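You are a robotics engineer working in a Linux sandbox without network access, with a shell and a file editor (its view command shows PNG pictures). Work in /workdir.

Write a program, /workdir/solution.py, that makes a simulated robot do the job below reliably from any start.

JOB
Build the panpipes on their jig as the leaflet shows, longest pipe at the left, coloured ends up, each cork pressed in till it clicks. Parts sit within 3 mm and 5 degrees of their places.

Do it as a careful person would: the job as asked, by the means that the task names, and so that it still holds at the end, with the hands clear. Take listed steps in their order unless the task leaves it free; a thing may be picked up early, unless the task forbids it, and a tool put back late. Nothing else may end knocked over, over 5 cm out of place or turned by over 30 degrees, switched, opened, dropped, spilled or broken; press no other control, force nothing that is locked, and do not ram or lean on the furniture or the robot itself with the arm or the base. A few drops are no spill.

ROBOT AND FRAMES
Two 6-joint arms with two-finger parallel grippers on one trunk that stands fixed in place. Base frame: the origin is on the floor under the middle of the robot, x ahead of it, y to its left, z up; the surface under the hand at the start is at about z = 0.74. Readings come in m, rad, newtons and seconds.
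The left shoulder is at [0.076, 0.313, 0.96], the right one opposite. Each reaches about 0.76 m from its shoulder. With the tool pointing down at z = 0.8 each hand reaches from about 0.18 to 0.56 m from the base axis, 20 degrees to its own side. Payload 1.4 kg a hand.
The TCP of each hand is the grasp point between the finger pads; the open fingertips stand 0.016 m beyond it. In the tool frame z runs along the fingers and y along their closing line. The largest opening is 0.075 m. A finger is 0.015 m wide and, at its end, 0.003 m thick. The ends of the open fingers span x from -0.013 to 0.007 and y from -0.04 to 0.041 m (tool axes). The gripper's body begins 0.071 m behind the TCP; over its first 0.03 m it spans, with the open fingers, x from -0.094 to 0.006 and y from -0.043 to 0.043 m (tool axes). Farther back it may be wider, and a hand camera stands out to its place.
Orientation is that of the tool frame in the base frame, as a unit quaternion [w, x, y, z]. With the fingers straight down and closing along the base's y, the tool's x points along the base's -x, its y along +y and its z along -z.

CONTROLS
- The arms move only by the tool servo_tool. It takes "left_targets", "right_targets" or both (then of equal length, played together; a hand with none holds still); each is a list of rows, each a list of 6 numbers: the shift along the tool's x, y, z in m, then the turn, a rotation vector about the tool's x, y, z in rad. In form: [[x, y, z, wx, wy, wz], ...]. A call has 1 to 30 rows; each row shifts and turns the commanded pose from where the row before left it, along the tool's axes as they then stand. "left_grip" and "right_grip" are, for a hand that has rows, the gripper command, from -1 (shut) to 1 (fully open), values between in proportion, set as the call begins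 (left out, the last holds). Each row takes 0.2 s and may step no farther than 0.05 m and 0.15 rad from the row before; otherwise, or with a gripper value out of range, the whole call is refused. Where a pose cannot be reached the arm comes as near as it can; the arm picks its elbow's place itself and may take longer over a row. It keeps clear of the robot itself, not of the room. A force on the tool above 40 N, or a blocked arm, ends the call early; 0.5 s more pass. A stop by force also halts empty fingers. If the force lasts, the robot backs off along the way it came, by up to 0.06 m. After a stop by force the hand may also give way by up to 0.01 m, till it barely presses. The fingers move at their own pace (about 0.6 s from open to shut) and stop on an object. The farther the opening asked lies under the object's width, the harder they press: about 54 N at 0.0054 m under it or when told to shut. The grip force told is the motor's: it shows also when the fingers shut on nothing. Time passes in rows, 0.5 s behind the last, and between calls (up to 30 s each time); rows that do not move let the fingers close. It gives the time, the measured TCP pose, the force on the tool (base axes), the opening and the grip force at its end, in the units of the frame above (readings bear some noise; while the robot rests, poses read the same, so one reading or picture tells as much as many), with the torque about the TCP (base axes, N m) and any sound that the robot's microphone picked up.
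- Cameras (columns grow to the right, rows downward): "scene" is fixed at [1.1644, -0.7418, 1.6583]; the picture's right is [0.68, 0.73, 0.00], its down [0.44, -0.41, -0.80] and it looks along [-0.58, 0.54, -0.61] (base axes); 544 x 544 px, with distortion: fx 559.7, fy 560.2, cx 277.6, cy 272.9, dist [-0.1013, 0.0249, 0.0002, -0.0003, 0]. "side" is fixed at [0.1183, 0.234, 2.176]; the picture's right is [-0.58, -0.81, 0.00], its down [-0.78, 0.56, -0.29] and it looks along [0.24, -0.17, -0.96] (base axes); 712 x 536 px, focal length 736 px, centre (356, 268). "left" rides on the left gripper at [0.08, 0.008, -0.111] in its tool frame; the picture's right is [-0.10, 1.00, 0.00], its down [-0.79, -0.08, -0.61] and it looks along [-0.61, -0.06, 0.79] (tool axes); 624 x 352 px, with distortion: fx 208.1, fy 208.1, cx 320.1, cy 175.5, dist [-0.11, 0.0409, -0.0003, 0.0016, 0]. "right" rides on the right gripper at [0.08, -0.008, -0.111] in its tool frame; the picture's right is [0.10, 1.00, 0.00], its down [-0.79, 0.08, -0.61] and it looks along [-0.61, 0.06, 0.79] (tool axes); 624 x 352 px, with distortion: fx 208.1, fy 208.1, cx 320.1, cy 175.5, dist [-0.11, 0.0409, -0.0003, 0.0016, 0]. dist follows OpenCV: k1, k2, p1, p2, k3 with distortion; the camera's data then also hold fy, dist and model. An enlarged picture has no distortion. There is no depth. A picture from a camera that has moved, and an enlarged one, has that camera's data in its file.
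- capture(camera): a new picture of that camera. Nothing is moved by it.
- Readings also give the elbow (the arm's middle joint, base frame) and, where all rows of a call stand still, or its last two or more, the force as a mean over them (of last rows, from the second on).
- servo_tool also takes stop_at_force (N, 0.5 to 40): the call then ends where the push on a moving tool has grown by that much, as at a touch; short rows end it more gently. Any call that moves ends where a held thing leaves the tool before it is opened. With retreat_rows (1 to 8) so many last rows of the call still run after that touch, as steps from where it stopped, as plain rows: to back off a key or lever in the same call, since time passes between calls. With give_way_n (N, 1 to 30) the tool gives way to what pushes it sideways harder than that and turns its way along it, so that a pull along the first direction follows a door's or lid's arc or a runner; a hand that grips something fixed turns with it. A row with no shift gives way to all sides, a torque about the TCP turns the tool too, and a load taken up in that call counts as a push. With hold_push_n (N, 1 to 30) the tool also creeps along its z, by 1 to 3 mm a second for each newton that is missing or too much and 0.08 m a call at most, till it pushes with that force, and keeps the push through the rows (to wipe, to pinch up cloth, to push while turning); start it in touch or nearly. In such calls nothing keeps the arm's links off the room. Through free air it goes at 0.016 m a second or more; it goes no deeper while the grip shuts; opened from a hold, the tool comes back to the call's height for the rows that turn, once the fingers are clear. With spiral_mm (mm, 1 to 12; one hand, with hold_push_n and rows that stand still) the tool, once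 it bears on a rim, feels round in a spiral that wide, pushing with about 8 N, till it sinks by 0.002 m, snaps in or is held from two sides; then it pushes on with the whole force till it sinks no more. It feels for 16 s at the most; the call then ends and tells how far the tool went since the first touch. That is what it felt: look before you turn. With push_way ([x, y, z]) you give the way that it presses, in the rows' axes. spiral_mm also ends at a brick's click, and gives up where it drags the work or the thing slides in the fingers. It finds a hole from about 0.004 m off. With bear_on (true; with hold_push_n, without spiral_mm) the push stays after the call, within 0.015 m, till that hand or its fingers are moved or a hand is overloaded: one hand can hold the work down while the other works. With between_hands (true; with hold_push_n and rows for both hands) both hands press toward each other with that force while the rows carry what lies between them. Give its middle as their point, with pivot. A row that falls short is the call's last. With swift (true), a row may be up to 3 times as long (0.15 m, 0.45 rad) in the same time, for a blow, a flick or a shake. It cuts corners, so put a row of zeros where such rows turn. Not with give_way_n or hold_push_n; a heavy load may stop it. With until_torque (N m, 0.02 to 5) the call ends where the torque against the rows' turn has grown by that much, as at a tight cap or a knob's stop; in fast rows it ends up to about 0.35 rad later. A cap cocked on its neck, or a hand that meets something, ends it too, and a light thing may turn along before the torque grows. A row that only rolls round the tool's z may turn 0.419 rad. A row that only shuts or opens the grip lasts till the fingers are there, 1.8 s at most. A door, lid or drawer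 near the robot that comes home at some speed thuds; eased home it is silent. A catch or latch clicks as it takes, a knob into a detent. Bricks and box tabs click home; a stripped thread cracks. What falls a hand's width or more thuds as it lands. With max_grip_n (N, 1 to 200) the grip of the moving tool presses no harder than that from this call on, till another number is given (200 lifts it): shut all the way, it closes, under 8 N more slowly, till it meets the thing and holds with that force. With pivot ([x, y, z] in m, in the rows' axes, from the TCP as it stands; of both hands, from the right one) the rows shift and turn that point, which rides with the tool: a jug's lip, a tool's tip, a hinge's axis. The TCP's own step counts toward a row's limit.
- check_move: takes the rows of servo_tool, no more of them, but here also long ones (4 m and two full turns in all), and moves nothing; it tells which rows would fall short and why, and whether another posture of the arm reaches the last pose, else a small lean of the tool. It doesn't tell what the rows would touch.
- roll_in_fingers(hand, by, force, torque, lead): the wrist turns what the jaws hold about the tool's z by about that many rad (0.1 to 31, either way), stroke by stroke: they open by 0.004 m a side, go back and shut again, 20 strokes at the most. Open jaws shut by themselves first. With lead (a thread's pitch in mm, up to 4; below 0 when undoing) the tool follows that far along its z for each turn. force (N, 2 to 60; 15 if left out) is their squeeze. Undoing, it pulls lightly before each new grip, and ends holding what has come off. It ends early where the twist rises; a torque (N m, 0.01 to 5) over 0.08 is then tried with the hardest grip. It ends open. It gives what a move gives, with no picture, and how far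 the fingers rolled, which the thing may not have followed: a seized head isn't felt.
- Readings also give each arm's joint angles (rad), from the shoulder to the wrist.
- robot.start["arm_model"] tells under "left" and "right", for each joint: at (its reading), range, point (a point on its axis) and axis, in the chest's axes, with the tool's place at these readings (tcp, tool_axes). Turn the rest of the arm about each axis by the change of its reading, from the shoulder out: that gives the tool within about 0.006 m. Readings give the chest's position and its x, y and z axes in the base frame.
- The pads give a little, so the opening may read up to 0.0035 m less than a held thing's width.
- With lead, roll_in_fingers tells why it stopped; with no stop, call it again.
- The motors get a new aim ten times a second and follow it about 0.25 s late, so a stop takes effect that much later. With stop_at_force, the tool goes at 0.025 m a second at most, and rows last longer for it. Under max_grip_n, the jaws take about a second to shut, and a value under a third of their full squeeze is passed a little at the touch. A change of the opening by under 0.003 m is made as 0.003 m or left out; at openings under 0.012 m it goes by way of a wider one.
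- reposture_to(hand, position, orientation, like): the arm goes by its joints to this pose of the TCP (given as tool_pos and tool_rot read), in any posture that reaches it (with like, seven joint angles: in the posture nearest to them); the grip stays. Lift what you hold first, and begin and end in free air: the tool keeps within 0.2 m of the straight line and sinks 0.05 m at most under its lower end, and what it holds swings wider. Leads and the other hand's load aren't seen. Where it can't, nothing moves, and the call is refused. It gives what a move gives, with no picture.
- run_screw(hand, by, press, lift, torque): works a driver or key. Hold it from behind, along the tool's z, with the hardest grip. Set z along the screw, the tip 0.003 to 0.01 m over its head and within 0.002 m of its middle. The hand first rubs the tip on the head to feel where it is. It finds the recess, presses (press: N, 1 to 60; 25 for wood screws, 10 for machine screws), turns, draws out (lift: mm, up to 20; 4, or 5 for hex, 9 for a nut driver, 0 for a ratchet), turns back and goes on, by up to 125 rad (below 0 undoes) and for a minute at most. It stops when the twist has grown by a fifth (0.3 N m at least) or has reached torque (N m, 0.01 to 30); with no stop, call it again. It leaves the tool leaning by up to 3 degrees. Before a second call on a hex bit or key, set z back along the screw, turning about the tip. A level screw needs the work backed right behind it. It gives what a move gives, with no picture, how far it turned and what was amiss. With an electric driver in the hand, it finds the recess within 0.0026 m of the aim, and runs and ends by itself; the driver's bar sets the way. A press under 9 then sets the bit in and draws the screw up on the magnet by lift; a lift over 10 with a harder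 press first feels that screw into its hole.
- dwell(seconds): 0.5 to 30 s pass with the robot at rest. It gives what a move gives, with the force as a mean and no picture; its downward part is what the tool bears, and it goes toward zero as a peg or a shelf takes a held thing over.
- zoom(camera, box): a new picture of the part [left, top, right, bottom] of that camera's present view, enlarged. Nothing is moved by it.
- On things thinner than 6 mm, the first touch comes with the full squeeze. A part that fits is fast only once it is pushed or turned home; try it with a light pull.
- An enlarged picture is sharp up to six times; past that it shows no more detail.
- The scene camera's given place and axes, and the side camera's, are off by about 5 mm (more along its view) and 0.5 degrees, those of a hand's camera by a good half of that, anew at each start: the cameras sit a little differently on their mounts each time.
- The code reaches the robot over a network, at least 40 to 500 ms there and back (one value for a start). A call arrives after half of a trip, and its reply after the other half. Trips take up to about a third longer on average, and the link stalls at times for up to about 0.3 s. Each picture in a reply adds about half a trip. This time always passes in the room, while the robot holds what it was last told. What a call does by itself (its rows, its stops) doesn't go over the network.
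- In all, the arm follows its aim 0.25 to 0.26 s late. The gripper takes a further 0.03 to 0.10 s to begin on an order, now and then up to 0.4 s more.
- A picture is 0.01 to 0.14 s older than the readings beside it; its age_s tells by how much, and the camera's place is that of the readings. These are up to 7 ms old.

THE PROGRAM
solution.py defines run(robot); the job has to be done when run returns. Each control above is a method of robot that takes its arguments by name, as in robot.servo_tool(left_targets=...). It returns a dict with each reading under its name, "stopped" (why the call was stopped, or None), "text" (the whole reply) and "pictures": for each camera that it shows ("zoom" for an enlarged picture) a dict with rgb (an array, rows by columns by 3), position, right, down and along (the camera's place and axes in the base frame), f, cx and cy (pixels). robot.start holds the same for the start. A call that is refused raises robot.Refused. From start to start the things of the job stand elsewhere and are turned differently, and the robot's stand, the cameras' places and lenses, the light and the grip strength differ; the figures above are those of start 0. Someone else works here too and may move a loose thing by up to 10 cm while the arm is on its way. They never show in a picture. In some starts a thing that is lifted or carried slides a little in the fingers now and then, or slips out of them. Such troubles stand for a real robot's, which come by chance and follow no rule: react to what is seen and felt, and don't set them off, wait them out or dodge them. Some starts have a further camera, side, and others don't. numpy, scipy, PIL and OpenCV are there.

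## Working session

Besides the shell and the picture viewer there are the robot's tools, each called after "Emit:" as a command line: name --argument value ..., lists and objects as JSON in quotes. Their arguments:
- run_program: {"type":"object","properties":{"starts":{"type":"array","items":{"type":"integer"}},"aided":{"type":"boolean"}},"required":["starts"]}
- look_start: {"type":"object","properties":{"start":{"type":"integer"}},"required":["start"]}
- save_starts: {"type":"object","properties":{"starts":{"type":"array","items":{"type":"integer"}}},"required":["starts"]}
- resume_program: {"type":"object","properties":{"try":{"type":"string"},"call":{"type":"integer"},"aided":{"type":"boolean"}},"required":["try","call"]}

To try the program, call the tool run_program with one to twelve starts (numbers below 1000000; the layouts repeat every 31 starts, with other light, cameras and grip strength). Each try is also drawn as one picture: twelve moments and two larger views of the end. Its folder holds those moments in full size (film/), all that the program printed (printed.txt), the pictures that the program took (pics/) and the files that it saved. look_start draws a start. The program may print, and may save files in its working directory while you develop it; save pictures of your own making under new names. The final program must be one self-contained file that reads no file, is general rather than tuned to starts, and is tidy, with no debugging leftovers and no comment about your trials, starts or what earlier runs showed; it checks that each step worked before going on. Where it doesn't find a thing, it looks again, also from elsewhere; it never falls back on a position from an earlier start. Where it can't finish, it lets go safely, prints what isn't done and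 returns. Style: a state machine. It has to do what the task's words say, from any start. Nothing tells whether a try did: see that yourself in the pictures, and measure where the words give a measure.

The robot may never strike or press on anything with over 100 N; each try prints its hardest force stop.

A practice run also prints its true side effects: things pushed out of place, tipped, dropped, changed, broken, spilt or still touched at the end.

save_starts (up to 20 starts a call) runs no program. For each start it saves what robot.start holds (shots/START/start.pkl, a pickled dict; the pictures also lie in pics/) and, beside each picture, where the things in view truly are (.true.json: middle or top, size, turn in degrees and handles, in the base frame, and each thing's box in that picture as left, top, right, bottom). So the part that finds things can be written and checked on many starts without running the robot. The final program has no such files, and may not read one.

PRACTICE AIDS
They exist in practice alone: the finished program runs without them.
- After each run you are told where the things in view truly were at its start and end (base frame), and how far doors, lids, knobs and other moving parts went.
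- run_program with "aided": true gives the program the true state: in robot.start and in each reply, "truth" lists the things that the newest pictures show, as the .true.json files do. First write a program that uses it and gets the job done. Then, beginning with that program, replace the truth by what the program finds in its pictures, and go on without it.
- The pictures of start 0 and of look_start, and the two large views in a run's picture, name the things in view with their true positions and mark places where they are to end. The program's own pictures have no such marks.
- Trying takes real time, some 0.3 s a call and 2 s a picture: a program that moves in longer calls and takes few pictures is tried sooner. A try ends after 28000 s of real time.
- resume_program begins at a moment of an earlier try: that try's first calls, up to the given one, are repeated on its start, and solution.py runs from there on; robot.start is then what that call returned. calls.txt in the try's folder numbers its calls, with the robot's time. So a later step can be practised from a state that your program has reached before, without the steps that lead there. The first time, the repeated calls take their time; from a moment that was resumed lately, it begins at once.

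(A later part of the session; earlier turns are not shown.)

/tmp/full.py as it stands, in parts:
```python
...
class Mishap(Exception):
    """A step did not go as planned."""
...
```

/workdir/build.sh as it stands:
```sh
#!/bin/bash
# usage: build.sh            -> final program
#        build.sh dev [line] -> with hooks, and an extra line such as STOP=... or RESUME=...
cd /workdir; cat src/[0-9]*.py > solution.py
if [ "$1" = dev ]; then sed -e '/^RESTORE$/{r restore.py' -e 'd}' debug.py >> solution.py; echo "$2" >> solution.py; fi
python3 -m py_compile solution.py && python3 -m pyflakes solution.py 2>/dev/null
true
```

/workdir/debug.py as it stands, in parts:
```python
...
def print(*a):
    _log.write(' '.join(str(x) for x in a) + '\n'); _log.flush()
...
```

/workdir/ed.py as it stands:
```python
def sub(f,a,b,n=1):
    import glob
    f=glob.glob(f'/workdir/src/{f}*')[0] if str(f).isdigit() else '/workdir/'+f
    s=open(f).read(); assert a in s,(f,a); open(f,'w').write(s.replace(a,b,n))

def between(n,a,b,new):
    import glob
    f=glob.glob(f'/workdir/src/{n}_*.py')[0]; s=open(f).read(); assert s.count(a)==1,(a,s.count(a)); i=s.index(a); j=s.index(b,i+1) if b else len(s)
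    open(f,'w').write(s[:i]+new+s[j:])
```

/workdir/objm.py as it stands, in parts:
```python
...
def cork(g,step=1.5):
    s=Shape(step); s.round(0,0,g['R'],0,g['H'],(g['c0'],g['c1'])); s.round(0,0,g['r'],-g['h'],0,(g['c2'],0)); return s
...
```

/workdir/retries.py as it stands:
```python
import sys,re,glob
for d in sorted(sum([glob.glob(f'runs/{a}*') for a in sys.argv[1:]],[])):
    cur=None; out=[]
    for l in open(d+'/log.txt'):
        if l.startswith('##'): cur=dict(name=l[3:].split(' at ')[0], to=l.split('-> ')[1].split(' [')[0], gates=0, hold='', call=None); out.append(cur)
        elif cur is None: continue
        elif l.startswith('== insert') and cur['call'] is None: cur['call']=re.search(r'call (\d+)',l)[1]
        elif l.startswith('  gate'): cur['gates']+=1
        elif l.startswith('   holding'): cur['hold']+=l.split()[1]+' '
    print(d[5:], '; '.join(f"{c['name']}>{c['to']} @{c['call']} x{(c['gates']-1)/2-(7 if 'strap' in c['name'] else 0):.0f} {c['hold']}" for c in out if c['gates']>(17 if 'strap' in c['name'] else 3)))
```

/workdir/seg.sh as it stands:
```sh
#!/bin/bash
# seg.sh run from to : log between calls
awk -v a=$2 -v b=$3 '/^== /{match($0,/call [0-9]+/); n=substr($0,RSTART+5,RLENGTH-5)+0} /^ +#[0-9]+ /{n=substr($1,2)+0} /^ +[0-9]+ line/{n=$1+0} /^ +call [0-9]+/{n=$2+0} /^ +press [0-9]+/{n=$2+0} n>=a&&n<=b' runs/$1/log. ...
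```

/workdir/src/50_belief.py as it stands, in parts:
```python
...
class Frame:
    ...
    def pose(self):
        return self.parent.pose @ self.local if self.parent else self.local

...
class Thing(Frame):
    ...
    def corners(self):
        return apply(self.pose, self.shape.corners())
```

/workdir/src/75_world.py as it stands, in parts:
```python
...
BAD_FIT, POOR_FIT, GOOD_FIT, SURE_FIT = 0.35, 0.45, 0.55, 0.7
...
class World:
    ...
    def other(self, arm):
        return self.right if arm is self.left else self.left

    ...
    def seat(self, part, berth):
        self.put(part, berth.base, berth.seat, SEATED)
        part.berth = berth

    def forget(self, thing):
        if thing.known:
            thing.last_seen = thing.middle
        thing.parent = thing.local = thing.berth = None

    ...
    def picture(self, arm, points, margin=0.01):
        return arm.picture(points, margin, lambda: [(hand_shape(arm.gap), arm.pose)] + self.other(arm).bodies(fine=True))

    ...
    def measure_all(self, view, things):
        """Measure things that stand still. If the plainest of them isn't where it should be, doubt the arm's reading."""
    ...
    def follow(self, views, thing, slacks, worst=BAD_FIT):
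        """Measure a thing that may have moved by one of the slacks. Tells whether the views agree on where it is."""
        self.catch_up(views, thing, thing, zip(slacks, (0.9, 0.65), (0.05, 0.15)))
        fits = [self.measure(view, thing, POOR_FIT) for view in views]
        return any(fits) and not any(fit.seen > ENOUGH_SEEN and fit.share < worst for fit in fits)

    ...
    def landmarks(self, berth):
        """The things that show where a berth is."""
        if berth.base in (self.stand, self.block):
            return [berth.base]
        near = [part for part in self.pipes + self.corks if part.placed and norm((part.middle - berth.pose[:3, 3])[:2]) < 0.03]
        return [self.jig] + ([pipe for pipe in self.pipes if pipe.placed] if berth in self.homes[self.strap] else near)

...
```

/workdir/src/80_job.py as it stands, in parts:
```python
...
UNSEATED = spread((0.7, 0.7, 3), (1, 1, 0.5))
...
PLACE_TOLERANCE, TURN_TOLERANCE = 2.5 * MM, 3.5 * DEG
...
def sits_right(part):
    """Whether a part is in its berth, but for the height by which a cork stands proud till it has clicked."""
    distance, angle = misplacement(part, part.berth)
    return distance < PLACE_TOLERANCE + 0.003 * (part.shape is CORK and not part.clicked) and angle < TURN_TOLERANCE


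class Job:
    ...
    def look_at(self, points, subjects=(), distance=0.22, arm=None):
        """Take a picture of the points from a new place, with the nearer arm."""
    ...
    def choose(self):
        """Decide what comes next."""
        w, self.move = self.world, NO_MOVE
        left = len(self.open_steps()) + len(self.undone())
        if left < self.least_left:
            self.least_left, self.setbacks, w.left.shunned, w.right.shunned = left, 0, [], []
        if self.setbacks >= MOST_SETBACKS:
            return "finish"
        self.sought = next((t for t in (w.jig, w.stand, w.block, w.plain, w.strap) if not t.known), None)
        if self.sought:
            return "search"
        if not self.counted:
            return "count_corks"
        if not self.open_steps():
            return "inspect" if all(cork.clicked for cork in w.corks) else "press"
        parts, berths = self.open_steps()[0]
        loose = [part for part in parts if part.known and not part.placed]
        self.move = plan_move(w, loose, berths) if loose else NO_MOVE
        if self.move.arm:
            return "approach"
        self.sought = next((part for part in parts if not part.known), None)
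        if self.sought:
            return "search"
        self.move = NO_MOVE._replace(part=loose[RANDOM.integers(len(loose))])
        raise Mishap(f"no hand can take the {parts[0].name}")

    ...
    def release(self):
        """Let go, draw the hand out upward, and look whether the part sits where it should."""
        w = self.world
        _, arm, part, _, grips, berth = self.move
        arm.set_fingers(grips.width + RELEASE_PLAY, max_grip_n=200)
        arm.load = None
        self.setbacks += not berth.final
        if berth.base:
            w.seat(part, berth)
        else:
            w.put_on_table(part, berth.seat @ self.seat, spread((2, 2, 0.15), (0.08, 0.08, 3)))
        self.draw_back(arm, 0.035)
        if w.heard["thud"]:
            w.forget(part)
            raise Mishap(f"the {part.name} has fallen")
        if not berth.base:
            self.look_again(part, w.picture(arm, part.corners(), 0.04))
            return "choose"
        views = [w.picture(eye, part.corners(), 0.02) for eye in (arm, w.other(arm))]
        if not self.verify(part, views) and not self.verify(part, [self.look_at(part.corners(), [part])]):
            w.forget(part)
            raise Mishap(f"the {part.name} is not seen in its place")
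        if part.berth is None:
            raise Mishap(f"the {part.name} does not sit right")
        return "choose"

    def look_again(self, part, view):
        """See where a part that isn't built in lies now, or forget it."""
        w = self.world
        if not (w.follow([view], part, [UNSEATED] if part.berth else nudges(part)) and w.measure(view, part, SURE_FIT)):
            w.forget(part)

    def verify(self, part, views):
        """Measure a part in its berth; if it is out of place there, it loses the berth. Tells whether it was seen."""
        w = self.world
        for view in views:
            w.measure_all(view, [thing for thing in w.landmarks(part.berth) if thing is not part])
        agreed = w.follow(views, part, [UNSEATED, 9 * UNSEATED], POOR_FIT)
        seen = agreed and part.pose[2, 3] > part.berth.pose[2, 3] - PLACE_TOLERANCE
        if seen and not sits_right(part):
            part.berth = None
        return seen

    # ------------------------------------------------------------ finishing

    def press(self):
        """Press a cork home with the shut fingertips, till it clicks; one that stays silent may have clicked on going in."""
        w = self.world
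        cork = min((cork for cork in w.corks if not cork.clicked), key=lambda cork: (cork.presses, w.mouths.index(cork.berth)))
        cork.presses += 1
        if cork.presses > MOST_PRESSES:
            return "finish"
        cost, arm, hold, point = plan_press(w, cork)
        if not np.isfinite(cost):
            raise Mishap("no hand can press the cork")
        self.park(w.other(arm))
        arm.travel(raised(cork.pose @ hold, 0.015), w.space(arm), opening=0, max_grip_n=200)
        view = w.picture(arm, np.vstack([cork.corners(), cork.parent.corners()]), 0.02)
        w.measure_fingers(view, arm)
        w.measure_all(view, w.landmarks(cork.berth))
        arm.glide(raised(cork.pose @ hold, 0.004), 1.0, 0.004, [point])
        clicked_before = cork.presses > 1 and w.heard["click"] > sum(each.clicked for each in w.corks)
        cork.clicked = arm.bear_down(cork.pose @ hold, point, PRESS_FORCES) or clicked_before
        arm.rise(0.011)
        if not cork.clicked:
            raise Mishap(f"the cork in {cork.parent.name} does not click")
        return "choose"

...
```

View /workdir/v/ov.png

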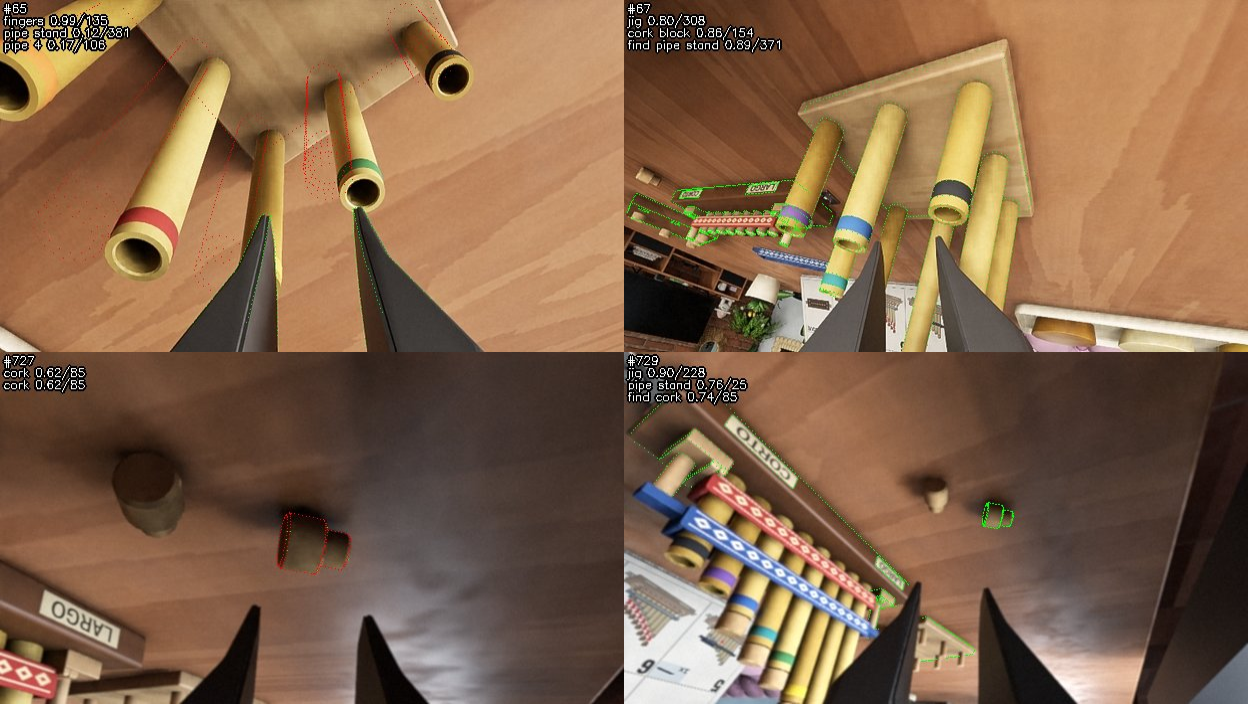

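```bash
cd /workdir && cat ed.py && python3 - <<'E'
from ed import *
between(80,'''        if not berth.base:
            self.look_again(part, w.picture(arm, part.corners(), 0.04))''','''    def look_again(self, part, view):''','''        if berth.base:
            self.confirm(part, [w.picture(eye, part.corners(), 0.02) for eye in (arm, w.other(arm))])
        else:
            self.look_again(part, w.picture(arm, part.corners(), 0.04))
        return "choose"

''')
between(80,'''    def verify(self, part, views):''','''    # ------------------------------------------------------------ finishing''','''    def confirm(self, part, views):
        """Make sure that a part sits in its berth: by these views, or else by a new look of either hand."""
        w, berth = self.world, part.berth
        for arm in [None] + w.arms:
            views = [self.look_at(part.corners(), [part], arm=arm)] if arm else views
            for view in views:
                w.measure_all(view, [thing for thing in w.landmarks(berth) if thing is not part])
            if w.follow(views, part, [UNSEATED, 9 * UNSEATED], POOR_FIT) and part.pose[2, 3] > berth.pose[2, 3] - PLACE_TOLERANCE:
                if sits_right(part):
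                    return
                part.berth = None
                raise Mishap(f"the {part.name} does not sit right")
            w.seat(part, berth)
        w.forget(part)
        raise Mishap(f"the {part.name} is not seen in its place")

''')
sub(80,'''        if not cork.clicked:
            raise Mishap(f"the cork in {cork.parent.name} does not click")''','''        if not cork.clicked:
            self.confirm(cork, [w.picture(arm, cork.corners(), 0.02)])
            raise Mishap(f"the cork in {cork.parent.name} does not click")''')
sub(80,'''        self.sought = next((t for t in (w.jig, w.stand, w.block, w.plain, w.strap) if not t.known), None)
''','''        needed = [w.jig, w.stand, w.block, w.plain, w.strap] + [part for part in w.parts if part.last_seen is not None]
        self.sought = next((thing for thing in needed if not thing.known), None)
''')
E
grep -n "verify" src/*.py; sed -n '/def release/,/def press/p' src/80_job.py; cat src/50_belief.py | sed -n '1,136p'
```

```text
def sub(f,a,b,n=1):
    import glob
    f=glob.glob(f'/workdir/src/{f}*')[0] if str(f).isdigit() else '/workdir/'+f
    s=open(f).read(); assert a in s,(f,a); open(f,'w').write(s.replace(a,b,n))

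def between(n,a,b,new):
    import glob
    f=glob.glob(f'/workdir/src/{n}_*.py')[0]; s=open(f).read(); assert s.count(a)==1,(a,s.count(a)); i=s.index(a); j=s.index(b,i+1) if b else len(s)
    open(f,'w').write(s[:i]+new+s[j:])
    def release(self):
        """Let go, draw the hand out upward, and look whether the part sits where it should."""
        w = self.world
        _, arm, part, _, grips, berth = self.move
        arm.set_fingers(grips.width + RELEASE_PLAY, max_grip_n=200)
        arm.load = None
        self.setbacks += not berth.final
        if berth.base:
            w.seat(part, berth)
        else:
            w.put_on_table(part, berth.seat @ self.seat, spread((2, 2, 0.15), (0.08, 0.08, 3)))
        self.draw_back(arm, 0.035)
        if w.heard["thud"]:
            w.forget(part)
            raise Mishap(f"the {part.name} has fallen")
        if berth.base:
            self.confirm(part, [w.picture(eye, part.corners(), 0.02) for eye in (arm, w.other(arm))])
        else:
            self.look_again(part, w.picture(arm, part.corners(), 0.04))
        return "choose"

    def look_again(self, part, view):
        """See where a part that isn't built in lies now, or forget it."""
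        w = self.world
        if not (w.follow([view], part, [UNSEATED] if part.berth else nudges(part)) and w.measure(view, part, SURE_FIT)):
            w.forget(part)

    def confirm(self, part, views):
        """Make sure that a part sits in its berth: by these views, or else by a new look of either hand."""
        w, berth = self.world, part.berth
        for arm in [None] + w.arms:
            views = [self.look_at(part.corners(), [part], arm=arm)] if arm else views
            for view in views:
                w.measure_all(view, [thing for thing in w.landmarks(berth) if thing is not part])
            if w.follow(views, part, [UNSEATED, 9 * UNSEATED], POOR_FIT) and part.pose[2, 3] > berth.pose[2, 3] - PLACE_TOLERANCE:
                if sits_right(part):
                    return
                part.berth = None
                raise Mishap(f"the {part.name} does not sit right")
            w.seat(part, berth)
        w.forget(part)
        raise Mishap(f"the {part.name} is not seen in its place")

    # ------------------------------------------------------------ finishing

    def press(self):


# ---------------------------------------------------------------- what is believed about the world

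class Frame:
    """An estimated pose, given in its parent's frame."""

    def __init__(self, parent=None, local=None):
        self.parent, self.local, self.index = parent, local, None

    @property
    def pose(self):
        return self.parent.pose @ self.local if self.parent else self.local

    def slopes(self):
        return np.eye(6)

    def correct(self, change):
        self.local = self.local @ to_pose(change)


class Chain(Frame):
    """An arm's joints. Their true angles differ from the read ones by an offset and by sag under weight.

    The first joint bears no weight; in place of sag it has backlash.
    """

    DOUBT = np.diag(np.r_[1.0, 1.0, 1.0, 2.5, 2.5, 2.0, 0.1, 0.2, 0.3, 0.7, 0.7, 0.0] + 0.01) ** 2 * DEG ** 2
    BACKLASH, BACKLASH_DOUBT = 0.13 * DEG, np.diag(np.eye(12)[6] * 0.06 * DEG) ** 2
    MASSES = ((1, (0, 0, 0.13), 1.4), (2, (0.12, 0, 0.05), 1.0), (3, (0.07, 0, 0.04), 0.45),
              (4, (0.03, 0, 0), 0.4), (5, (0.08, 0, 0), 0.75))

    def __init__(self, hand, T):
        super().__init__()
        self.hand, self.errors = hand, np.zeros(12)
        self.read_q = joint_angles(hand, T)[0]
        self.read(T)

    def loads(self, q):
        """The torque of the arm's weight on each joint."""
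        frames = link_poses(self.hand, q)
        return np.array([sum(np.cross(apply(frames[i], at) - frames[j][:3, 3], -9.81 * mass * EZ)
                             for i, at, mass in self.MASSES if i >= j) @ (frames[j][:3, :3] @ JOINT_AXES[j])
                         for j in range(6)])

    def bias(self, q):
        return self.errors[:6] + self.errors[6:] * self.loads(q)

    def read(self, T, swings=()):
        """Take in a reading; swings are the angles that the first joint went through on the way."""
        q = joint_angles(self.hand, T)[0]
        for step in np.diff(np.r_[self.read_q[0], swings, q[0]]):
            self.errors[6] = np.clip(self.errors[6] - step, -self.BACKLASH, self.BACKLASH)
        self.read_q, self.levers = q, self.loads(q) + np.eye(6)[0]
        self.correct(np.zeros(12))

    def slopes(self):
        axes = np.array([adjoint(inv(self.local) @ F)[:, 3:] @ axis for F, axis in zip(self.frames, JOINT_AXES)]).T
        return np.hstack([axes, axes * self.levers])

    def correct(self, change):
        self.errors += change
        self.q = self.read_q + self.errors[:6] + self.errors[6:] * self.levers
        self.frames = link_poses(self.hand, self.q)
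        self.local = self.frames[6]


class Belief:
    """The joint uncertainty of all frames: a Kalman filter over their small errors."""

    def __init__(self):
        self.cov, self.frames = np.zeros((0, 0)), []

    def restart(self, frame, cov):
        """Give a frame this uncertainty, independent of all else."""
        if frame.index is None:
            frame.index = slice(len(self.cov), len(self.cov) + len(cov))
            self.cov = np.pad(self.cov, (0, len(cov)))
            self.frames.append(frame)
        self.loosen(frame, cov, keep=0.0)

    def loosen(self, frame, cov, keep=1.0):
        """Add to a frame's uncertainty, after scaling its present errors by keep."""
        self.cov[frame.index] *= np.reshape(keep, (-1, 1))
        self.cov[:, frame.index] *= keep
        self.cov[frame.index, frame.index] += cov

    def slopes(self, frame):
        result, carry = np.zeros((6, len(self.cov))), np.eye(6)
        while frame:
            result[:, frame.index] += carry @ frame.slopes()
            carry, frame = carry @ adjoint(inv(frame.local)), frame.parent
        return result

    def relation(self, frame, other):
        """How one frame's pose, as seen from another, depends on the errors; and its covariance."""
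        slopes = self.slopes(frame) - adjoint(inv(frame.pose) @ other.pose) @ self.slopes(other)
        return slopes, slopes @ self.cov @ slopes.T

    def absorb(self, slopes, before, step, after):
        """Take in that a relation has moved by step, and that its covariance has shrunk from before to after."""
        gain = self.cov @ slopes.T @ np.linalg.inv(before)
        change = gain @ step
        self.cov -= gain @ (before - after) @ gain.T
        self.cov = (self.cov + self.cov.T) / 2
        for frame in self.frames:
            if frame.local is not None:
                frame.correct(change[frame.index])


class Thing(Frame):
    """Something on the table, which is known while it has a local pose.

    It is looked for on a grid of this step, at the yaws (degrees), in the first of its rests; once lost, in all of them.
    """

    def __init__(self, name, shape, yaws, rests=(np.eye(4),), step=0.005):
        super().__init__()
        self.name, self.shape, self.yaws, self.rests, self.step = name, shape, yaws, rests, step
        self.berth, self.last_seen = None, None

    def stances(self):
        """Lists of the poses in which to look for it, one list for each rest."""
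        rests = self.rests[:1] if self.last_seen is None else self.rests
        return [[flat_pose(0, 0, TABLE, yaw * DEG) @ rest for yaw in self.yaws] for rest in rests]

    @property
    def known(self):
        return self.local is not None and (not isinstance(self.parent, Thing) or self.parent.known)

    @property
    def middle(self):
        return apply(self.pose, (self.shape.low + self.shape.high) / 2)

    def corners(self):
        return apply(self.pose, self.shape.corners())
```

```bash
cd /workdir && cat src/60_planning.py
```

```text
# ---------------------------------------------------------------- clearance and paths

FAR = 0.03
TRAVEL_MARGIN, CLUTTER_HEIGHT = 0.014, 0.018


class Space:
    """The free space of one arm, with its fingers at each of the gaps (mm) and, maybe, a load (shape, pose in the tool)."""

    def __init__(self, hand, bias, bodies, gaps, load=None, shunned=()):
        self.hand, self.bias, self.shunned = hand, bias, shunned
        self.bodies = [(shape, inv(T), apply(T, shape.corners())) for shape, T in bodies]
        on_tool = np.unique(np.vstack([hand_shape(int(gap)).balls for gap in gaps] + [CAMERA_STALK.balls]), axis=0)
        own = len(on_tool)
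        if load:
            on_tool = np.vstack([on_tool, np.c_[apply(load[1], load[0].balls[:, :3]), load[0].balls[:, 3]]])
        slack = 0.035 * np.maximum(np.linalg.norm(on_tool[:, :3] - EZ * TIP * MM, axis=1) - 0.02, 0)
        slack[own:] *= 0.3
        self.groups = [(6, on_tool[:, :3])] + [(j, s.balls[:, :3]) for j, s in LINKS.items() if j > 1]
        self.radii = np.concatenate([on_tool[:, 3] + slack] + [s.balls[:, 3] + 0.008 for j, s in LINKS.items() if j > 1])

    def clearance(self, qs, floor=TABLE):
        """For each row of joint angles: the least distance from the floor and the bodies, up to FAR."""
        if len(qs) > 1000:
            return np.concatenate([self.clearance(rows, floor) for rows in np.array_split(qs, len(qs) // 500)])
        frames = link_poses(self.hand, qs)
        centres = np.concatenate([apply(frames[j], points) for j, points in self.groups], 1)
        gaps = centres[..., 2] - floor - self.radii
        x, y, z = np.moveaxis(centres, -1, 0).astype(np.float32)
        reach = np.float32(self.radii + FAR)
        for shape, back, corners in self.bodies:
            low, high = np.float32(corners.min(0)), np.float32(corners.max(0))
            rows, balls = np.nonzero((z < high[2] + reach) & (x > low[0] - reach) & (x < high[0] + reach)
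                                     & (y > low[1] - reach) & (y < high[1] + reach))
            if len(rows):
                distance = shape.distance(apply(back, centres[rows, balls])) - self.radii[balls]
                gaps[rows, balls] = np.minimum(gaps[rows, balls], distance)
        return np.minimum(gaps.min(1), FAR)

    def cost(self, poses, way, wanted=0.004, least=0.0008):
        """How awkward each tool pose (..., 4, 4) is, moved by each motion of the way; infinite where it can't be done.

        Awkward are joints near their ends, a hand that comes from the other arm's side, little clearance, and shunned poses.
        """
        lifted = way[:, None] @ poses.reshape(-1, 4, 4)
        qs, room = joint_angles(self.hand, lifted, self.bias)
        room = room.min(0)
        cost = np.where((room > 2.5 * DEG) & (lifted[0, :, 2, 2] < 0.2), 3 * np.maximum(1 - room / (14 * DEG), 0) ** 2, np.inf)
        cost += 4 * np.maximum(np.abs(qs[0, :, 4]) - 55 * DEG, 0)
        cost += 2 * np.maximum(SIDE[self.hand] * lifted[0, :, 1, 2] - 0.3, 0)
        for T in self.shunned:
            cost += np.exp(-(((lifted[-1] - T) / (0.5, 0.5, 0.5, 0.03)) ** 2).sum((1, 2)))
        free = np.full(len(cost), FAR)
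        for level in qs:
            index = np.flatnonzero(np.isfinite(cost) & (free > least))
            if len(index):
                free[index] = np.minimum(free[index], self.clearance(level[index]))
        return np.where(free > least, cost + 4 * np.maximum(1 - free / wanted, 0) ** 2, np.inf).reshape(poses.shape[:-2])

    def way_up(self, q, floor=TABLE + CLUTTER_HEIGHT):
        """Rows of joint angles that lead straight up from q, as far as that brings the arm into the clear."""
        T = link_poses(self.hand, q)[6]
        qs, room = joint_angles(self.hand, np.array([raised(T, 0.01 * k) for k in range(19)]), self.bias)
        free = np.minimum(self.clearance(qs, floor), TRAVEL_MARGIN)
        usable = np.cumprod((free > min(free[0] - 0.001, 0.003)) & (room > min(room[0] - 1e-6, DEG)))
        return [q] + list(qs[1:1 + np.argmax(np.where(usable, free - 0.0001 * np.arange(len(qs)), -1))])

    def path(self, start, goal):
        """Joint-space corners of a free way from start to goal, or None. It leaves and enters narrow places vertically."""
        out, into = self.way_up(start), self.way_up(goal)
        between = self._link(out[-1], into[-1])
        return out[:-1] + between + into[-2::-1] if between else self._link(start, goal)

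    def _link(self, start, goal):
        """A free way that may pass closer near its ends."""
        ends, floor = np.array([start, goal]), TABLE + CLUTTER_HEIGHT
        end_points = link_poses(self.hand, ends)[6][:, :3, 3]
        end_free = self.clearance(ends, floor)

        def free_share(a, b):
            shares = np.linspace(0, 1, int(np.abs(b - a).max() / 0.02) + 2)[1:]
            qs = a + shares[:, None] * (b - a)
            away = np.linalg.norm(link_poses(self.hand, qs)[6][:, None, :3, 3] - end_points, axis=-1)
            needed = np.minimum((end_free - 0.001 + 0.15 * away).min(1), TRAVEL_MARGIN)
            blocked = np.flatnonzero(self.clearance(qs, floor) < needed)
            return 1.0 if not len(blocked) else 0.8 * shares[blocked[0]] - 0.8 * shares[0]

        corners = [start, goal] if free_share(start, goal) == 1 else self._grow_trees(start, goal, free_share)
        for _ in range(2 if corners and len(corners) > 2 else 0):
            dense = [a + (b - a) * t for a, b in zip(corners, corners[1:]) for t in (0, 1 / 3, 2 / 3)] + [corners[-1]]
            corners, k = [dense[0]], 0
            while k < len(dense) - 1:
                k = next(j for j in range(len(dense) - 1, k, -1) if j == k + 1 or free_share(dense[k], dense[j]) == 1)
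                corners.append(dense[k])
        return corners

    def _grow_trees(self, start, goal, free_share):
        trees = [[[start]], [[goal]]]
        low = np.minimum(JOINT_LOW + self.bias + 0.05, np.minimum(start, goal))
        high = np.maximum(JOINT_HIGH + self.bias - 0.05, np.maximum(start, goal))

        def grow(tree, target):
            branch = min(tree, key=lambda b: norm((b[-1] - target) * [1, 1, 0.8, 0.5, 0.4, 0.3]))
            share = free_share(branch[-1], target)
            if share > 0:
                tree.append(branch + [branch[-1] + share * (target - branch[-1])])
            return share

        for turn in range(800):
            mine, other = trees[turn % 2], trees[1 - turn % 2]
            upward = np.array([0, -0.5, 0.15, 0, 0, 0]) * RANDOM.random()
            target = start + (goal - start) * RANDOM.uniform(-0.1, 1.1, 6) + upward + RANDOM.normal(size=6) * (0.1 + turn / 800)
            if grow(mine, np.clip(target, low, high)) > 0 and grow(other, mine[-1][-1]) == 1:
                return trees[0][-1] + trees[1][-1][-2::-1]
        return None


# ---------------------------------------------------------------- parts, their grips and their berths

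TIP_CORNERS = np.array([[FINGER_FRONT, 0, TIP], [FINGER_BACK, 0, TIP]])
ROUND_TURNS, HALF_TURNS = spins(EZ, np.arange(36) * 10 * DEG), spins(EZ, [0, np.pi])
QUARTER = spins(EZ, np.pi / 2)
ON_SIDE = raised(spins(EY, -np.pi / 2), PIPE_RADIUS * MM)


def propped(rest, length):
    """A long thing's rest, about its middle and along y, with one end or the other up on something."""
    return [raised(spins(EX, e * np.arcsin(height / length)) @ rest, height / 2 * MM) for e in (-1, 1) for height in (16, 30)]


def on_plates(*rests):
    """These rests on the table, on the pipe stand and on the cork block."""
    return [raised(rest, height * MM) for rest in rests for height in (0, STAND_TOP, BLOCK_TOP)]


def tip_grip(tilt, point, overlap, reach):
    """The tool's pose on a part: the fingertips go overlap mm below the point and reach mm beyond it."""
    R = tool_rotation(0, tilt * DEG)
    corners = TIP_CORNERS @ R.T
    side = 1 if tilt >= 0 else -1
    offset = [side * (reach - (side * corners[:, 0]).max()), 0, -overlap - corners[:, 2].min()]
    return pose(R, (np.array(point) + offset) * MM)


def lying_grip(middle, heading, tilt, reach=6, lean=0):
    """The tool's pose on a round part that lies on its side, at middle mm along its axis."""
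    return (raised(spins(EY, np.pi / 2), middle * MM) @ spins(EZ, heading * DEG) @ spins(EX, lean * DEG)
            @ tip_grip(tilt, (0, 0, 0), 5.5 - abs(lean) / 4, reach))


class Grips:
    """Grips of one width (mm): tool poses in the part's frame, by grip and by turn, with a price for each grip.

    A rough grip may twist the part: it will only do to move the part to a handier place.
    """

    def __init__(self, width, grips, turns, rough=False):
        poses, self.prices = (np.array(column) for column in zip(*grips))
        self.width, self.turns, self.rough, self.holds = width, turns, rough, turns[None] @ poses[:, None]

    def gaps(self, play):
        """The openings at which the fingers need room: shut on the part, and opened by the play."""
        return self.width - 2, self.width + play

    def fits(self, gap):
        """Whether the fingers' opening agrees with holding the part."""
        return self.width - (11 if self.rough else 4) <= gap <= self.width + 2


class Part(Thing):
    """A thing to be built in, by the first kind of its grips."""

    def __init__(self, name, shape, yaws, rests, step, grips):
        super().__init__(name, shape, yaws, rests, step)
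        self.grips, self.clicked, self.presses = grips, False, 0

    @property
    def placed(self):
        return self.berth is not None and self.berth.final


def new_band(name, shape):
    across = [(QUARTER @ tip_grip(tilt, (along, 0, 0), 5, 6), abs(along) / 80 + abs(tilt - 10) / 80)
              for along in (-79, -68, -45, -22, 0, 22, 45, 68, 79) for tilt in (-35, -25, -12, 0, 15, 25, 35, 43, 50)]
    end_wall = [(shift((0, (BAND_LENGTH - BAND_WALL) / 2 * e * MM, 0)) @ tip_grip(tilt, (0, 0, 0), -1.2, 6 + tilt / 24), 1.5)
                for e in (-1, 1) for tilt in (0, 20, 35, 45, 51)]
    side_wall = [(shift(((BAND_WIDTH - BAND_WALL) / 2 * e * MM, 0, 4 * MM)) @ spins(EY, e * lean * DEG) @ QUARTER
                  @ tip_grip(tilt, (along, 0, 0), 5, 6), 1.0 + lean / 15 + abs(along) / 150)
                 for e in (-1, 1) for lean in (0, 12, 22, 32) for along in (-62, 0, 62) for tilt in (-30, -15, 0, 20, 35, 48)]
    flat, on_side = shift(EZ * BAND_HEIGHT / 2 * MM), raised(spins(EY, [np.pi / 2, -np.pi / 2]), BAND_WIDTH / 2 * MM)
    return Part(name, shape, range(0, 180, 4), [flat, *on_side, *propped(flat, BAND_LENGTH)], 0.005,
                [Grips(BAND_WIDTH, across, HALF_TURNS), Grips(BAND_WALL, end_wall + side_wall, HALF_TURNS, rough=True)])


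def new_pipe(k):
    """A pipe. Grips are dear in which the hand's camera looks down its bore, and so can't see its lower end."""
    length = PIPE_LENGTHS[k]
    top = [(tip_grip(tilt, (0, 0, length), overlap, 6.3), price + abs(tilt) / 90 + 2.5 * (25 < tilt < 40))
           for tilt in (-75, -60, -45, -30, -15, 0, 12, 21, 30, 37, 45, 52, 60, 75) for overlap, price in ((13, 0.7), (20, 0.0))]
    side = [(lying_grip(share * length, heading, tilt), 1.0 + abs(share - 0.5))
            for share in (0.12, 0.3, 0.5, 0.7, 0.88) for heading in (0, 180) for tilt in (-25, 0, 25, 45)]
    lying = QUARTER @ ON_SIDE @ shift(-EZ * length / 2 * MM)
    return Part(f"pipe {k + 1}", PIPES[k], range(0, 360, 5), on_plates(lying, np.eye(4)) + propped(lying, length), 0.005,
                [Grips(2 * PIPE_RADIUS, top, ROUND_TURNS), Grips(2 * PIPE_RADIUS, side, ROUND_TURNS)])


@functools.lru_cache(maxsize=1)
def cork_grips():
    head = [(tip_grip(tilt, (0, 0, CORK_HEAD), 11.5 - max(-tilt - 45, 0) / 10, 6.0), abs(tilt) / 90)
            for tilt in (-70, -60, -50, -45, -30, -15, 0, 15, 30, 45, 55, 65, 75, 90)]
    across = [(lying_grip(CORK_HEAD / 2, heading, tilt), 0.3) for heading in (0, 180) for tilt in (-30, -15, 0, 15, 30, 45)]
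    across += [(spins(EX, np.pi) @ tip_grip(tilt, (0, 0, 0), 9.5, 6.0), 1.0) for tilt in (-25, 0, 25, 45)]
    askew = [(lying_grip(CORK_HEAD / 2 if abs(np.sin(heading * DEG)) < 0.4 else 2, heading, tilt, reach, lean),
              2.5 + abs(reach - 6) / 4 + abs(lean) / 12)
             for heading in range(0, 360, 15) for tilt in (-20, 0, 12, 24, 36, 48) for reach in (3, 6, 9) for lean in (-20, -10, 0, 10, 20)]
    return [Grips(2 * PIPE_RADIUS, head, ROUND_TURNS), Grips(2 * PIPE_RADIUS, across, ROUND_TURNS),
            Grips(25, askew, HALF_TURNS[:1], rough=True)]


def new_cork():
    rests = on_plates(ON_SIDE, raised(spins(EX, np.pi), CORK_HEAD * MM)) + [shift(EZ * CORK_STEM * MM)]
    return Part("cork", CORK, range(0, 360, 20), rests, 0.003, cork_grips())


Gate = collections.namedtuple("Gate", "height marks stance")


def gate(height, marks, offset=0.0, pitch=0.0):
    """A narrow place on the way down to a seat, where the marks have to be in line (all in mm).

    The part passes it offset along y, and pitched by that many degrees about its first mark.
    """
    marks = np.array(marks) * MM
    return Gate(height * MM, marks, shift(marks[0] + EY * offset * MM) @ spins(EX, pitch * DEG) @ shift(-marks[0]))


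NO_GATE = gate(0, [(0, 0, 0)])


class Berth:
    """A seat for a part, on a base or on the table. The part comes down onto it through gates."""

    def __init__(self, base, seat, gates=(NO_GATE,), final=False, price=0.0):
        self.base, self.seat, self.entry, self.gates, self.final, self.price = base, seat, gates[0].height, gates, final, price

    @property
    def pose(self):
        return self.base.pose @ self.seat if self.base else self.seat

    @property
    def lying(self):
        return self.base is None

    def lift(self, passage, height):
        """The motion that takes a part from its seat to a height, in its stance for a gate."""
        return raised(self.pose @ passage.stance @ inv(self.pose), height)

    @property
    def way(self):
        """The motions from the seat to the stations on the way in, from the bottom up."""
        first, last = self.gates[0], self.gates[-1]
        stations = [(last, 0), (last, last.height / 2 + 0.005)] + [(passage, passage.height + 0.006) for passage in self.gates[:0:-1]]
        return np.array([self.lift(*station) for station in stations + [(first, self.entry + 0.018)]])


def socket(base, place, depth, tip=0.0, final=False):
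    """The berth of a round part that goes depth mm onto a peg or into a hole; its tip lies that far under its origin."""
    return Berth(base, shift(np.array(place) * MM), [gate(depth, [(0, 0, -tip)])], final)


def band_pocket(jig):
    ends = [(0, e * BAND_LENGTH / 2, -BAND_HEIGHT / 2) for e in (-1, 1)]
    gates = [gate(top - SEAT_TOP, ends) for top in (PEG_TOP, LIP_TOP)]
    return Berth(jig, raised(np.eye(4), (SEAT_TOP + BAND_HEIGHT / 2) * MM), gates, True)


def strap_posts(jig, pitches=(), price=0.0):
    """The strap takes in one pipe after the other. Pitched over the long ones, it can be held lower at its short end."""
    heights = [JIG_TOP + length - POST_TOP for length in PIPE_LENGTHS]
    gates = [gate(height, [(0, peg_offset(k), -BAND_HEIGHT / 2)], 2.5 * (k == 0 or pitch > 0) + BAND_HEIGHT * np.sin(pitch * DEG), pitch)
             for k, (height, pitch) in enumerate(itertools.zip_longest(heights, pitches, fillvalue=0))]
    return Berth(jig, raised(np.eye(4), (POST_TOP + BAND_HEIGHT / 2) * MM), gates, True, price)
```

```bash
cd /workdir && ls runs/037_start55/ck06[01]* && ./build.sh dev 'RESUME="/workdir/runs/037_start55/ck0611.pkl"'
```

```text
runs/037_start55/ck0607.pkl
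runs/037_start55/ck0611.pkl
```

Emit:
resume_program --try "037_start55" --call 611

```text
start 55: the program ran to its end; ended at 1509 s after 258 calls; force stops 0; side effects: none; picture: runs/038_start55/film.png
truly, at the start (base frame, m): plain band middle [0.545, 0.064, 0.748], turned -90.0 degrees; strap band middle [0.617, 0.047, 0.748], turned 81.0 degrees; cane pipe middle [0.548, 0.327, 0.838], turned -82.0 degrees; cane pipe middle [0.555, 0.276, 0.829], turned -82.0 degrees; cane pipe middle [0.54, 0.379, 0.821], turned -82.0 degrees; cane pipe middle [0.489, 0.371, 0.81], turned -82.0 degrees; cane pipe middle [0.503, 0.268, 0.804], turned -82.0 degrees; cane pipe middle [0.445, 0.313, 0.797], turned -82.0 degrees; cane pipe middle [0.452, 0.261, 0.792], turned -82.0 degrees; cane pipe middle [0.437, 0.364, 0.788], turned -82.0 degrees; tuning cork middle [0.378, -0.121, 0.749], turned 45.0 degrees; tuning cork middle [0.384, -0.168, 0.749], turned -49.0 degrees; tuning cork middle [0.432, -0.281, 0.749], turned -116.0 degrees; tuning cork middle [0.484, -0.136, 0.76], turned -88.0 degrees; tuning cork middle [0.47, -0.304, 0.749], turned -122.0 degrees; tuning cork middle [0.52, -0.106, 0.749], turned 91.0 degrees
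truly, at the end (base frame, m): plain band middle [0.46, 0.08, 0.778], turned -90.0 degrees; strap band middle [0.46, 0.079, 0.81], turned 90.0 degrees; cane pipe middle [0.46, 0.153, 0.846], turned -170.0 degrees; cane pipe middle [0.46, 0.132, 0.837], turned 180.0 degrees; cane pipe middle [0.46, 0.111, 0.829], turned -180.0 degrees; cane pipe middle [0.46, 0.09, 0.819], turned -89.0 degrees; cane pipe middle [0.46, 0.069, 0.812], turned 81.0 degrees; cane pipe middle [0.46, 0.048, 0.805], turned 160.0 degrees; cane pipe middle [0.46, 0.028, 0.801], turned 149.0 degrees; cane pipe middle [0.46, 0.006, 0.796], turned 160.0 degrees; tuning cork middle [0.46, 0.09, 0.879], turned -70.0 degrees; tuning cork middle [0.46, 0.153, 0.934], turned 89.0 degrees; tuning cork middle [0.46, 0.028, 0.843], turned -61.0 degrees; tuning cork middle [0.46, 0.111, 0.9], turned -99.0 degrees; tuning cork middle [0.46, 0.069, 0.867], turned -100.0 degrees; tuning cork middle [0.46, 0.006, 0.835], turned -59.0 degrees
calls 869 real 1610s cpu 40s mem 190/317 open 0 clicked 8 unseen []
740 search cork
```

```bash
cd /workdir && ./seg.sh 038_start55 623 636 150 | grep -v "jig 0\.\|pipe [0-9] 0\." | head -30; grep -h "follow cork True \[.* -1[0-9]\.[0-9] " runs/03[017]_*/log.txt | wc -l; grep -c "not seen in its place" runs/03[0-7]_*/log.txt | grep -v ":0"; python3 retries.py 037
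```

```text
 #626 cork 0.50/27 BAD [-0.2 -0.2 0.1 -0.1 -0.0 0.1]
 #627 cork 0.84/44 [-0.0 -0.0 0.2 0.0 0.2 -0.0]
 #626 cork 0.79/20 [-0.0 -0.0 0.0 0.1 0.0 0.0]
 #627 cork 0.85/32 [-0.0 0.0 -0.0 -0.0 -0.0 0.1]
 follow cork True [0.1 0.0 -13.6 -0.4 -0.1 0.2]
 #630 pipe stand 0.46/3 BAD [0.5 -0.2 0.3 0.0 -0.1 -0.1]
 #630 cork 0.79/54 [0.1 -0.1 -0.0 -0.1 0.1 0.0]
 #630 cork 0.81/62 [0.8 0.1 0.5 -0.0 0.1 0.0]
 sits 0.8
== choose (call 630, 1129s) mem 178/218
## cork at [ 575.9 -175.9 749. ] cost 4.0 right w18 h-79/t31 -> pipe 6 [448.9 53.1 850.3] 
== approach (call 630, 1130s) mem 220/242
 #633 cork block 0.96/138 [-1.5 2.6 -1.1 0.5 0.3 0.1]
 #633 cork 0.80/87 [0.3 -1.7 -1.2 -0.9 0.3 -0.1]
 follow cork True [0.2 -1.4 -0.7 -0.8 0.0 -0.0]
 634 line err [ 0.5 -1. -0.1] turn [-0.3 0.23 0.27] F [-1.4 0.6 1.2] gap 27
 635 line err [ 0.4 -0.8 -0.3] turn [-0.36 0.14 -0.06] F [-4.1 -1.9 0.5] gap 27
 #636 cork block 0.92/123 [-0.3 1.0 0.3 -0.1 0.2 0.2]
 #636 cork 0.79/82 [0.0 -0.2 -0.5 -0.5 0.4 -0.0]
11
runs/037_start55/log.txt:1
037_start47 plain band>jig @36 x2 h-88/t14 
037_start50 plain band>jig @39 x2 h91/t43 ; pipe 6>jig @272 x2 h-108/t0 
037_start52 plain band>jig @27 x2 h-90/t25 
037_start55 plain band>jig @29 x2 h-89/t25 
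037_start56 plain band>jig @29 x2 h88/t35 
037_start57 plain band>jig @28 x2 h-91/t14 
037_start58 plain band>jig @27 x2 h-89/t15 
037_start59 plain band>jig @28 x2 h-90/t25 
```

```bash
cd /workdir && python3 - <<'E'
import glob,re
for f in sorted(glob.glob('runs/03[017]_*/log.txt')):
    st=''
    for l in open(f):
        if l.startswith('=='): st=l.split(')')[0]
        m=re.match(r'\s+follow (.*) (True|False) \[(.*)\]',l)
        if m:
            v=[float(x) for x in m[3].split()]
            if max(map(abs,v[:3]))>6 or max(map(abs,v[3:]))>12: print(f[5:16],st,l.strip())
E
```

```text
030_start44 == approach (call 153, 331s follow pipe 1 True [1.0 0.6 -6.3 0.0 -0.3 0.0]
030_start44 == release (call 544, 1066s follow cork True [-0.0 0.0 -13.7 0.1 0.2 -0.1]
030_start44 == release (call 544, 1066s follow cork True [0.9 1.0 11.5 -1.1 1.7 -0.5]
030_start44 == insert (call 629, 1207s follow cork True [-0.1 -0.2 -17.2 -0.1 0.6 0.1]
030_start44 == carry (call 718, 1342s follow cork True [8.1 -1.1 0.2 -0.8 -3.0 -0.2]
030_start51 == grasp (call 300, 554s follow pipe 6 True [5.8 6.2 -1.4 -1.0 0.5 0.9]
030_start51 == approach (call 662, 1176s follow cork True [0.9 -13.5 8.6 1.2 -0.7 -11.8]
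030_start51 == approach (call 719, 1266s follow cork True [-2.6 -0.8 -0.2 21.3 25.5 -0.6]
030_start53 == approach (call 49, 103s follow pipe stand True [-6.5 2.4 -0.0 0.0 0.0 0.5]
030_start53 == carry (call 61, 129s follow pipe 4 True [-6.7 0.6 1.1 0.1 2.3 0.8]
030_start53 == carry (call 368, 706s follow pipe 1 True [-1.8 10.3 2.3 3.4 0.6 -0.6]
030_start53 == release (call 389, 760s follow pipe 1 False [1.0 -0.4 -9.4 -1.2 1.1 -0.0]
030_start53 == release (call 389, 760s follow pipe 1 True [-3.9 -15.8 9.5 0.9 -1.3 -3.5]
030_start53 == release (call 1047, 2012s follow cork True [0.2 -5.8 -7.2 -30.2 0.5 -0.2]
030_start60 == approach (call 56, 109s follow pipe stand True [-5.6 7.5 -0.0 -0.0 -0.0 0.5]
030_start60 == release (call 771, 1425s follow cork True [0.0 8.1 0.1 3.5 -0.0 0.0]
030_start60 == approach (call 809, 1488s follow cork True [-0.0 -0.5 -0.2 -18.8 -0.4 0.1]
030_start60 == approach (call 812, 1497s follow cork True [0.2 -0.6 0.1 17.6 32.3 6.7]
030_start60 == grasp (call 846, 1556s follow cork True [0.6 -0.3 -7.2 -9.5 3.1 -3.4]
031_start63 == approach (call 607, 1126s follow cork True [-0.4 6.6 0.4 -3.9 -0.2 0.0]
031_start63 == insert (call 698, 1275s follow cork True [0.2 0.3 -19.4 -0.1 0.2 -1.1]
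031_start64 == carry (call 229, 441s follow pipe 5 True [-7.7 -3.4 1.6 -0.1 -0.0 -0.1]
031_start66 == grasp (call 258, 485s follow pipe 6 True [0.3 1.1 -6.6 0.7 -0.5 0.1]
031_start68 == insert (call 596, 1108s follow cork True [0.2 -0.2 -17.8 0.7 -0.4 1.2]
031_start70 == recover (call 778, 1447s follow cork True [-0.8 5.8 0.5 15.7 0.6 0.0]
031_start70 == release (call 802, 1487s follow cork True [-0.0 0.4 3.2 -19.2 -0.0 0.0]
031_start74 == release (call 637, 1305s follow cork True [0.3 0.2 -13.5 0.3 -0.6 -0.1]
031_start74 == release (call 637, 1305s follow cork True [0.6 0.5 11.4 -0.4 1.1 2.4]
031_start76 == carry (call 528, 1203s follow cork True [-5.2 0.7 -9.6 1.3 8.2 -3.4]
031_start76 == carry (call 534, 1220s follow cork True [3.7 -0.1 9.1 -0.5 -8.2 0.6]
031_start76 == insert (call 628, 1424s follow cork True [-1.0 -0.3 -23.1 1.9 1.8 0.6]
031_start76 == approach (call 676, 1516s follow cork True [-0.4 0.3 7.9 -0.7 -0.3 -0.0]
031_start76 == approach (call 738, 1637s follow cork True [-0.7 0.9 -7.8 0.3 -0.8 -0.0]
031_start76 == approach (call 793, 1741s follow cork True [-0.0 -4.1 -12.7 -8.9 3.5 -11.0]
031_start76 == approach (call 793, 1741s follow cork True [-5.3 -2.0 12.6 0.8 -1.6 -9.5]
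031_start76 == release (call 815, 1780s follow cork True [0.0 -1.0 1.8 18.3 0.0 0.0]
031_start77 == grasp (call 333, 614s follow pipe 8 True [1.4 6.4 -0.9 -1.7 0.5 0.4]
031_start78 == approach (call 63, 125s follow pipe stand True [-7.6 3.5 -0.1 0.1 -0.0 -0.0]
037_start55 == release (call 623, 1449s follow cork True [0.0 -0.0 -13.7 -0.5 0.0 0.1]
037_start56 == approach (call 593, 1408s follow cork True [2.2 7.2 -4.5 -2.3 3.3 0.8]
```

```bash
cd /workdir && cat drophook.py; grep "^##\|!!\|DROP\|TEXT" runs/036_start24/log.txt | cut -c1-170 | head -40; echo; grep "^##\|!!\|DROP\|TEXT\|   at " runs/036_start30/log.txt | cut -c1-170 | tail -22
```

```text
def _drop(names):
    follow = Arm.follow; rng = []
    def follow2(self, qs, **k):
        job = DBG['job']
        if job.state == 'carry' and self.load and self.load.name in names and len(qs) > 3:
            names.remove(self.load.name); rng.append(np.random.default_rng(int(self.read[0, 3] * 1e6)))
            follow(self, qs[:rng[-1].integers(1, len(qs))], **k)
            print('DROP', self.load.name, 'at', mm(self.load.middle))
            self.set_fingers(45, max_grip_n=200); self.set_fingers(0)
            raise Mishap('test drop ' + self.load.name)
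        return follow(self, qs, **k)
    Arm.follow = follow2
## plain band at [545.2  60.3 748. ] cost 0.2 left w27 h-90/t25 -> jig [458.1  76.6 778. ] 
DROP plain band at [451.6  78.9 822.6]
!! MISHAP test drop plain band
## plain band at [454.   76.5 775.5] cost 0.3 right w27 h91/t31 -> jig [453.2  79.7 778. ] 
   call 46 TEXT ['stopped in row 8 (right hand): the force on the tool passed its limit at 40 N (the readings are from after the stop); the commanded pose is now the meas
!! MISHAP the right arm was stopped: stopped in row 8 (right hand): the force on the tool passed its limit at 40 N (the readings are from after the stop); the commanded p
   call 47 TEXT ['stopped in row 5 (right hand): the held thing left the tool; the commanded pose is now the measured one']
!! MISHAP the right arm was stopped: stopped in row 5 (right hand): the held thing left the tool; the commanded pose is now the measured one
## plain band at [453.2  76.9 776. ] cost 0.6 left w27 h-89/t9 -> jig [452.   79.4 778. ] 
   call 66 TEXT ['stopped in row 8 (left hand): the held thing left the tool; the commanded pose is now the measured one']
!! MISHAP the left arm was stopped: stopped in row 8 (left hand): the held thing left the tool; the commanded pose is now the measured one
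## plain band at [451.7  78.2 776. ] cost 0.7 left w27 h90/t29 -> jig [450.6  81.  778. ] 
   call 86 TEXT ['stopped in row 8 (left hand): the held thing left the tool; the commanded pose is now the measured one']
!! MISHAP the left arm was stopped: stopped in row 8 (left hand): the held thing left the tool; the commanded pose is now the measured one
## plain band at [451.3  78.2 775.7] cost 0.9 left w27 h-89/t19 -> jig [450.2  81.1 778. ] 
   call 101 TEXT ['stopped in row 6 (left hand): the held thing left the tool; the commanded pose is now the measured one']
!! MISHAP the left arm was stopped: stopped in row 6 (left hand): the held thing left the tool; the commanded pose is now the measured one
## plain band at [451.3  78.7 775.7] cost 0.9 left w27 h-89/t19 -> jig [450.   81.7 778. ] 
   call 116 TEXT ['stopped in row 5 (left hand): the held thing left the tool; the commanded pose is now the measured one']
!! MISHAP the left arm was stopped: stopped in row 5 (left hand): the held thing left the tool; the commanded pose is now the measured one
## plain band at [451.2  78.9 775.7] cost 0.9 right w27 h91/t11 -> jig [449.8  81.9 778.1] 
   call 132 TEXT ['stopped in row 8 (right hand): the held thing left the tool; the commanded pose is now the measured one']
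!! MISHAP the right arm was stopped: stopped in row 8 (right hand): the held thing left the tool; the commanded pose is now the measured one
## plain band at [450.3  78.2 776. ] cost 1.2 right w27 h91/t31 -> jig [449.3  81.3 778.1] 
   call 151 TEXT ['stopped in row 8 (right hand): the held thing left the tool; the commanded pose is now the measured one']
!! MISHAP the right arm was stopped: stopped in row 8 (right hand): the held thing left the tool; the commanded pose is now the measured one
## plain band at [450.3  78.9 774.9] cost 1.3 left w27 h-89/t8 -> jig [449.1  81.2 778.1] 
   call 169 TEXT ['stopped in row 7 (left hand): the held thing left the tool; the commanded pose is now the measured one']
!! MISHAP the left arm was stopped: stopped in row 7 (left hand): the held thing left the tool; the commanded pose is now the measured one
## plain band at [450.1  78.6 775.5] cost 1.3 right w27 h91/t46 -> jig [448.8  81.5 778.1] 
   call 184 TEXT ['stopped in row 7 (right hand): the held thing left the tool; the commanded pose is now the measured one']
!! MISHAP the right arm was stopped: stopped in row 7 (right hand): the held thing left the tool; the commanded pose is now the measured one
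## plain band at [449.6  78.8 775.8] cost 1.4 left w27 h-89/t4 -> jig [448.8  81.6 778.1] 
   call 203 TEXT ['stopped in row 7 (left hand): the held thing left the tool; the commanded pose is now the measured one']
!! MISHAP the left arm was stopped: stopped in row 7 (left hand): the held thing left the tool; the commanded pose is now the measured one

## plain band at [258.1 291.8 748. ] cost 0.4 right w27 h82/t35 -> jig [463.9  77.9 778. ] 
DROP plain band at [319.4 252.5 803.2]
!! MISHAP test drop plain band
      at [318.2 250.1 748. ] yaw 172 8.5s
## plain band at [318.2 250.1 748. ] cost 0.2 left w27 h-98/t15 -> jig [463.9  76.2 778. ] 
## pipe 4 at [536.4 406.2 810.5] cost 0.2 left w18 h125/t15 -> jig [463.8  87.4 759.8] 
## pipe 3 at [593.2 388.  821. ] cost 0.5 left w18 h-15/t45 -> jig [467.8 104.5 759.8] 
DROP pipe 3 at [ 647.   146.8 1051.5]
   call 133 TEXT ['heard: thud, thud']
!! MISHAP test drop pipe 3
      at [666.7 258.8 749. ] yaw 126 15.1s
!! MISHAP no hand can take the pipe 3
!! MISHAP no hand can take the pipe 3
!! MISHAP no hand can take the pipe 3
!! MISHAP no hand can take the pipe 3
!! MISHAP no hand can take the pipe 3
!! MISHAP no hand can take the pipe 3
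!! MISHAP no hand can take the pipe 3
!! MISHAP no hand can take the pipe 3
!! MISHAP no hand can take the pipe 3
!! MISHAP no hand can take the pipe 3
!! MISHAP no hand can take the pipe 3
```

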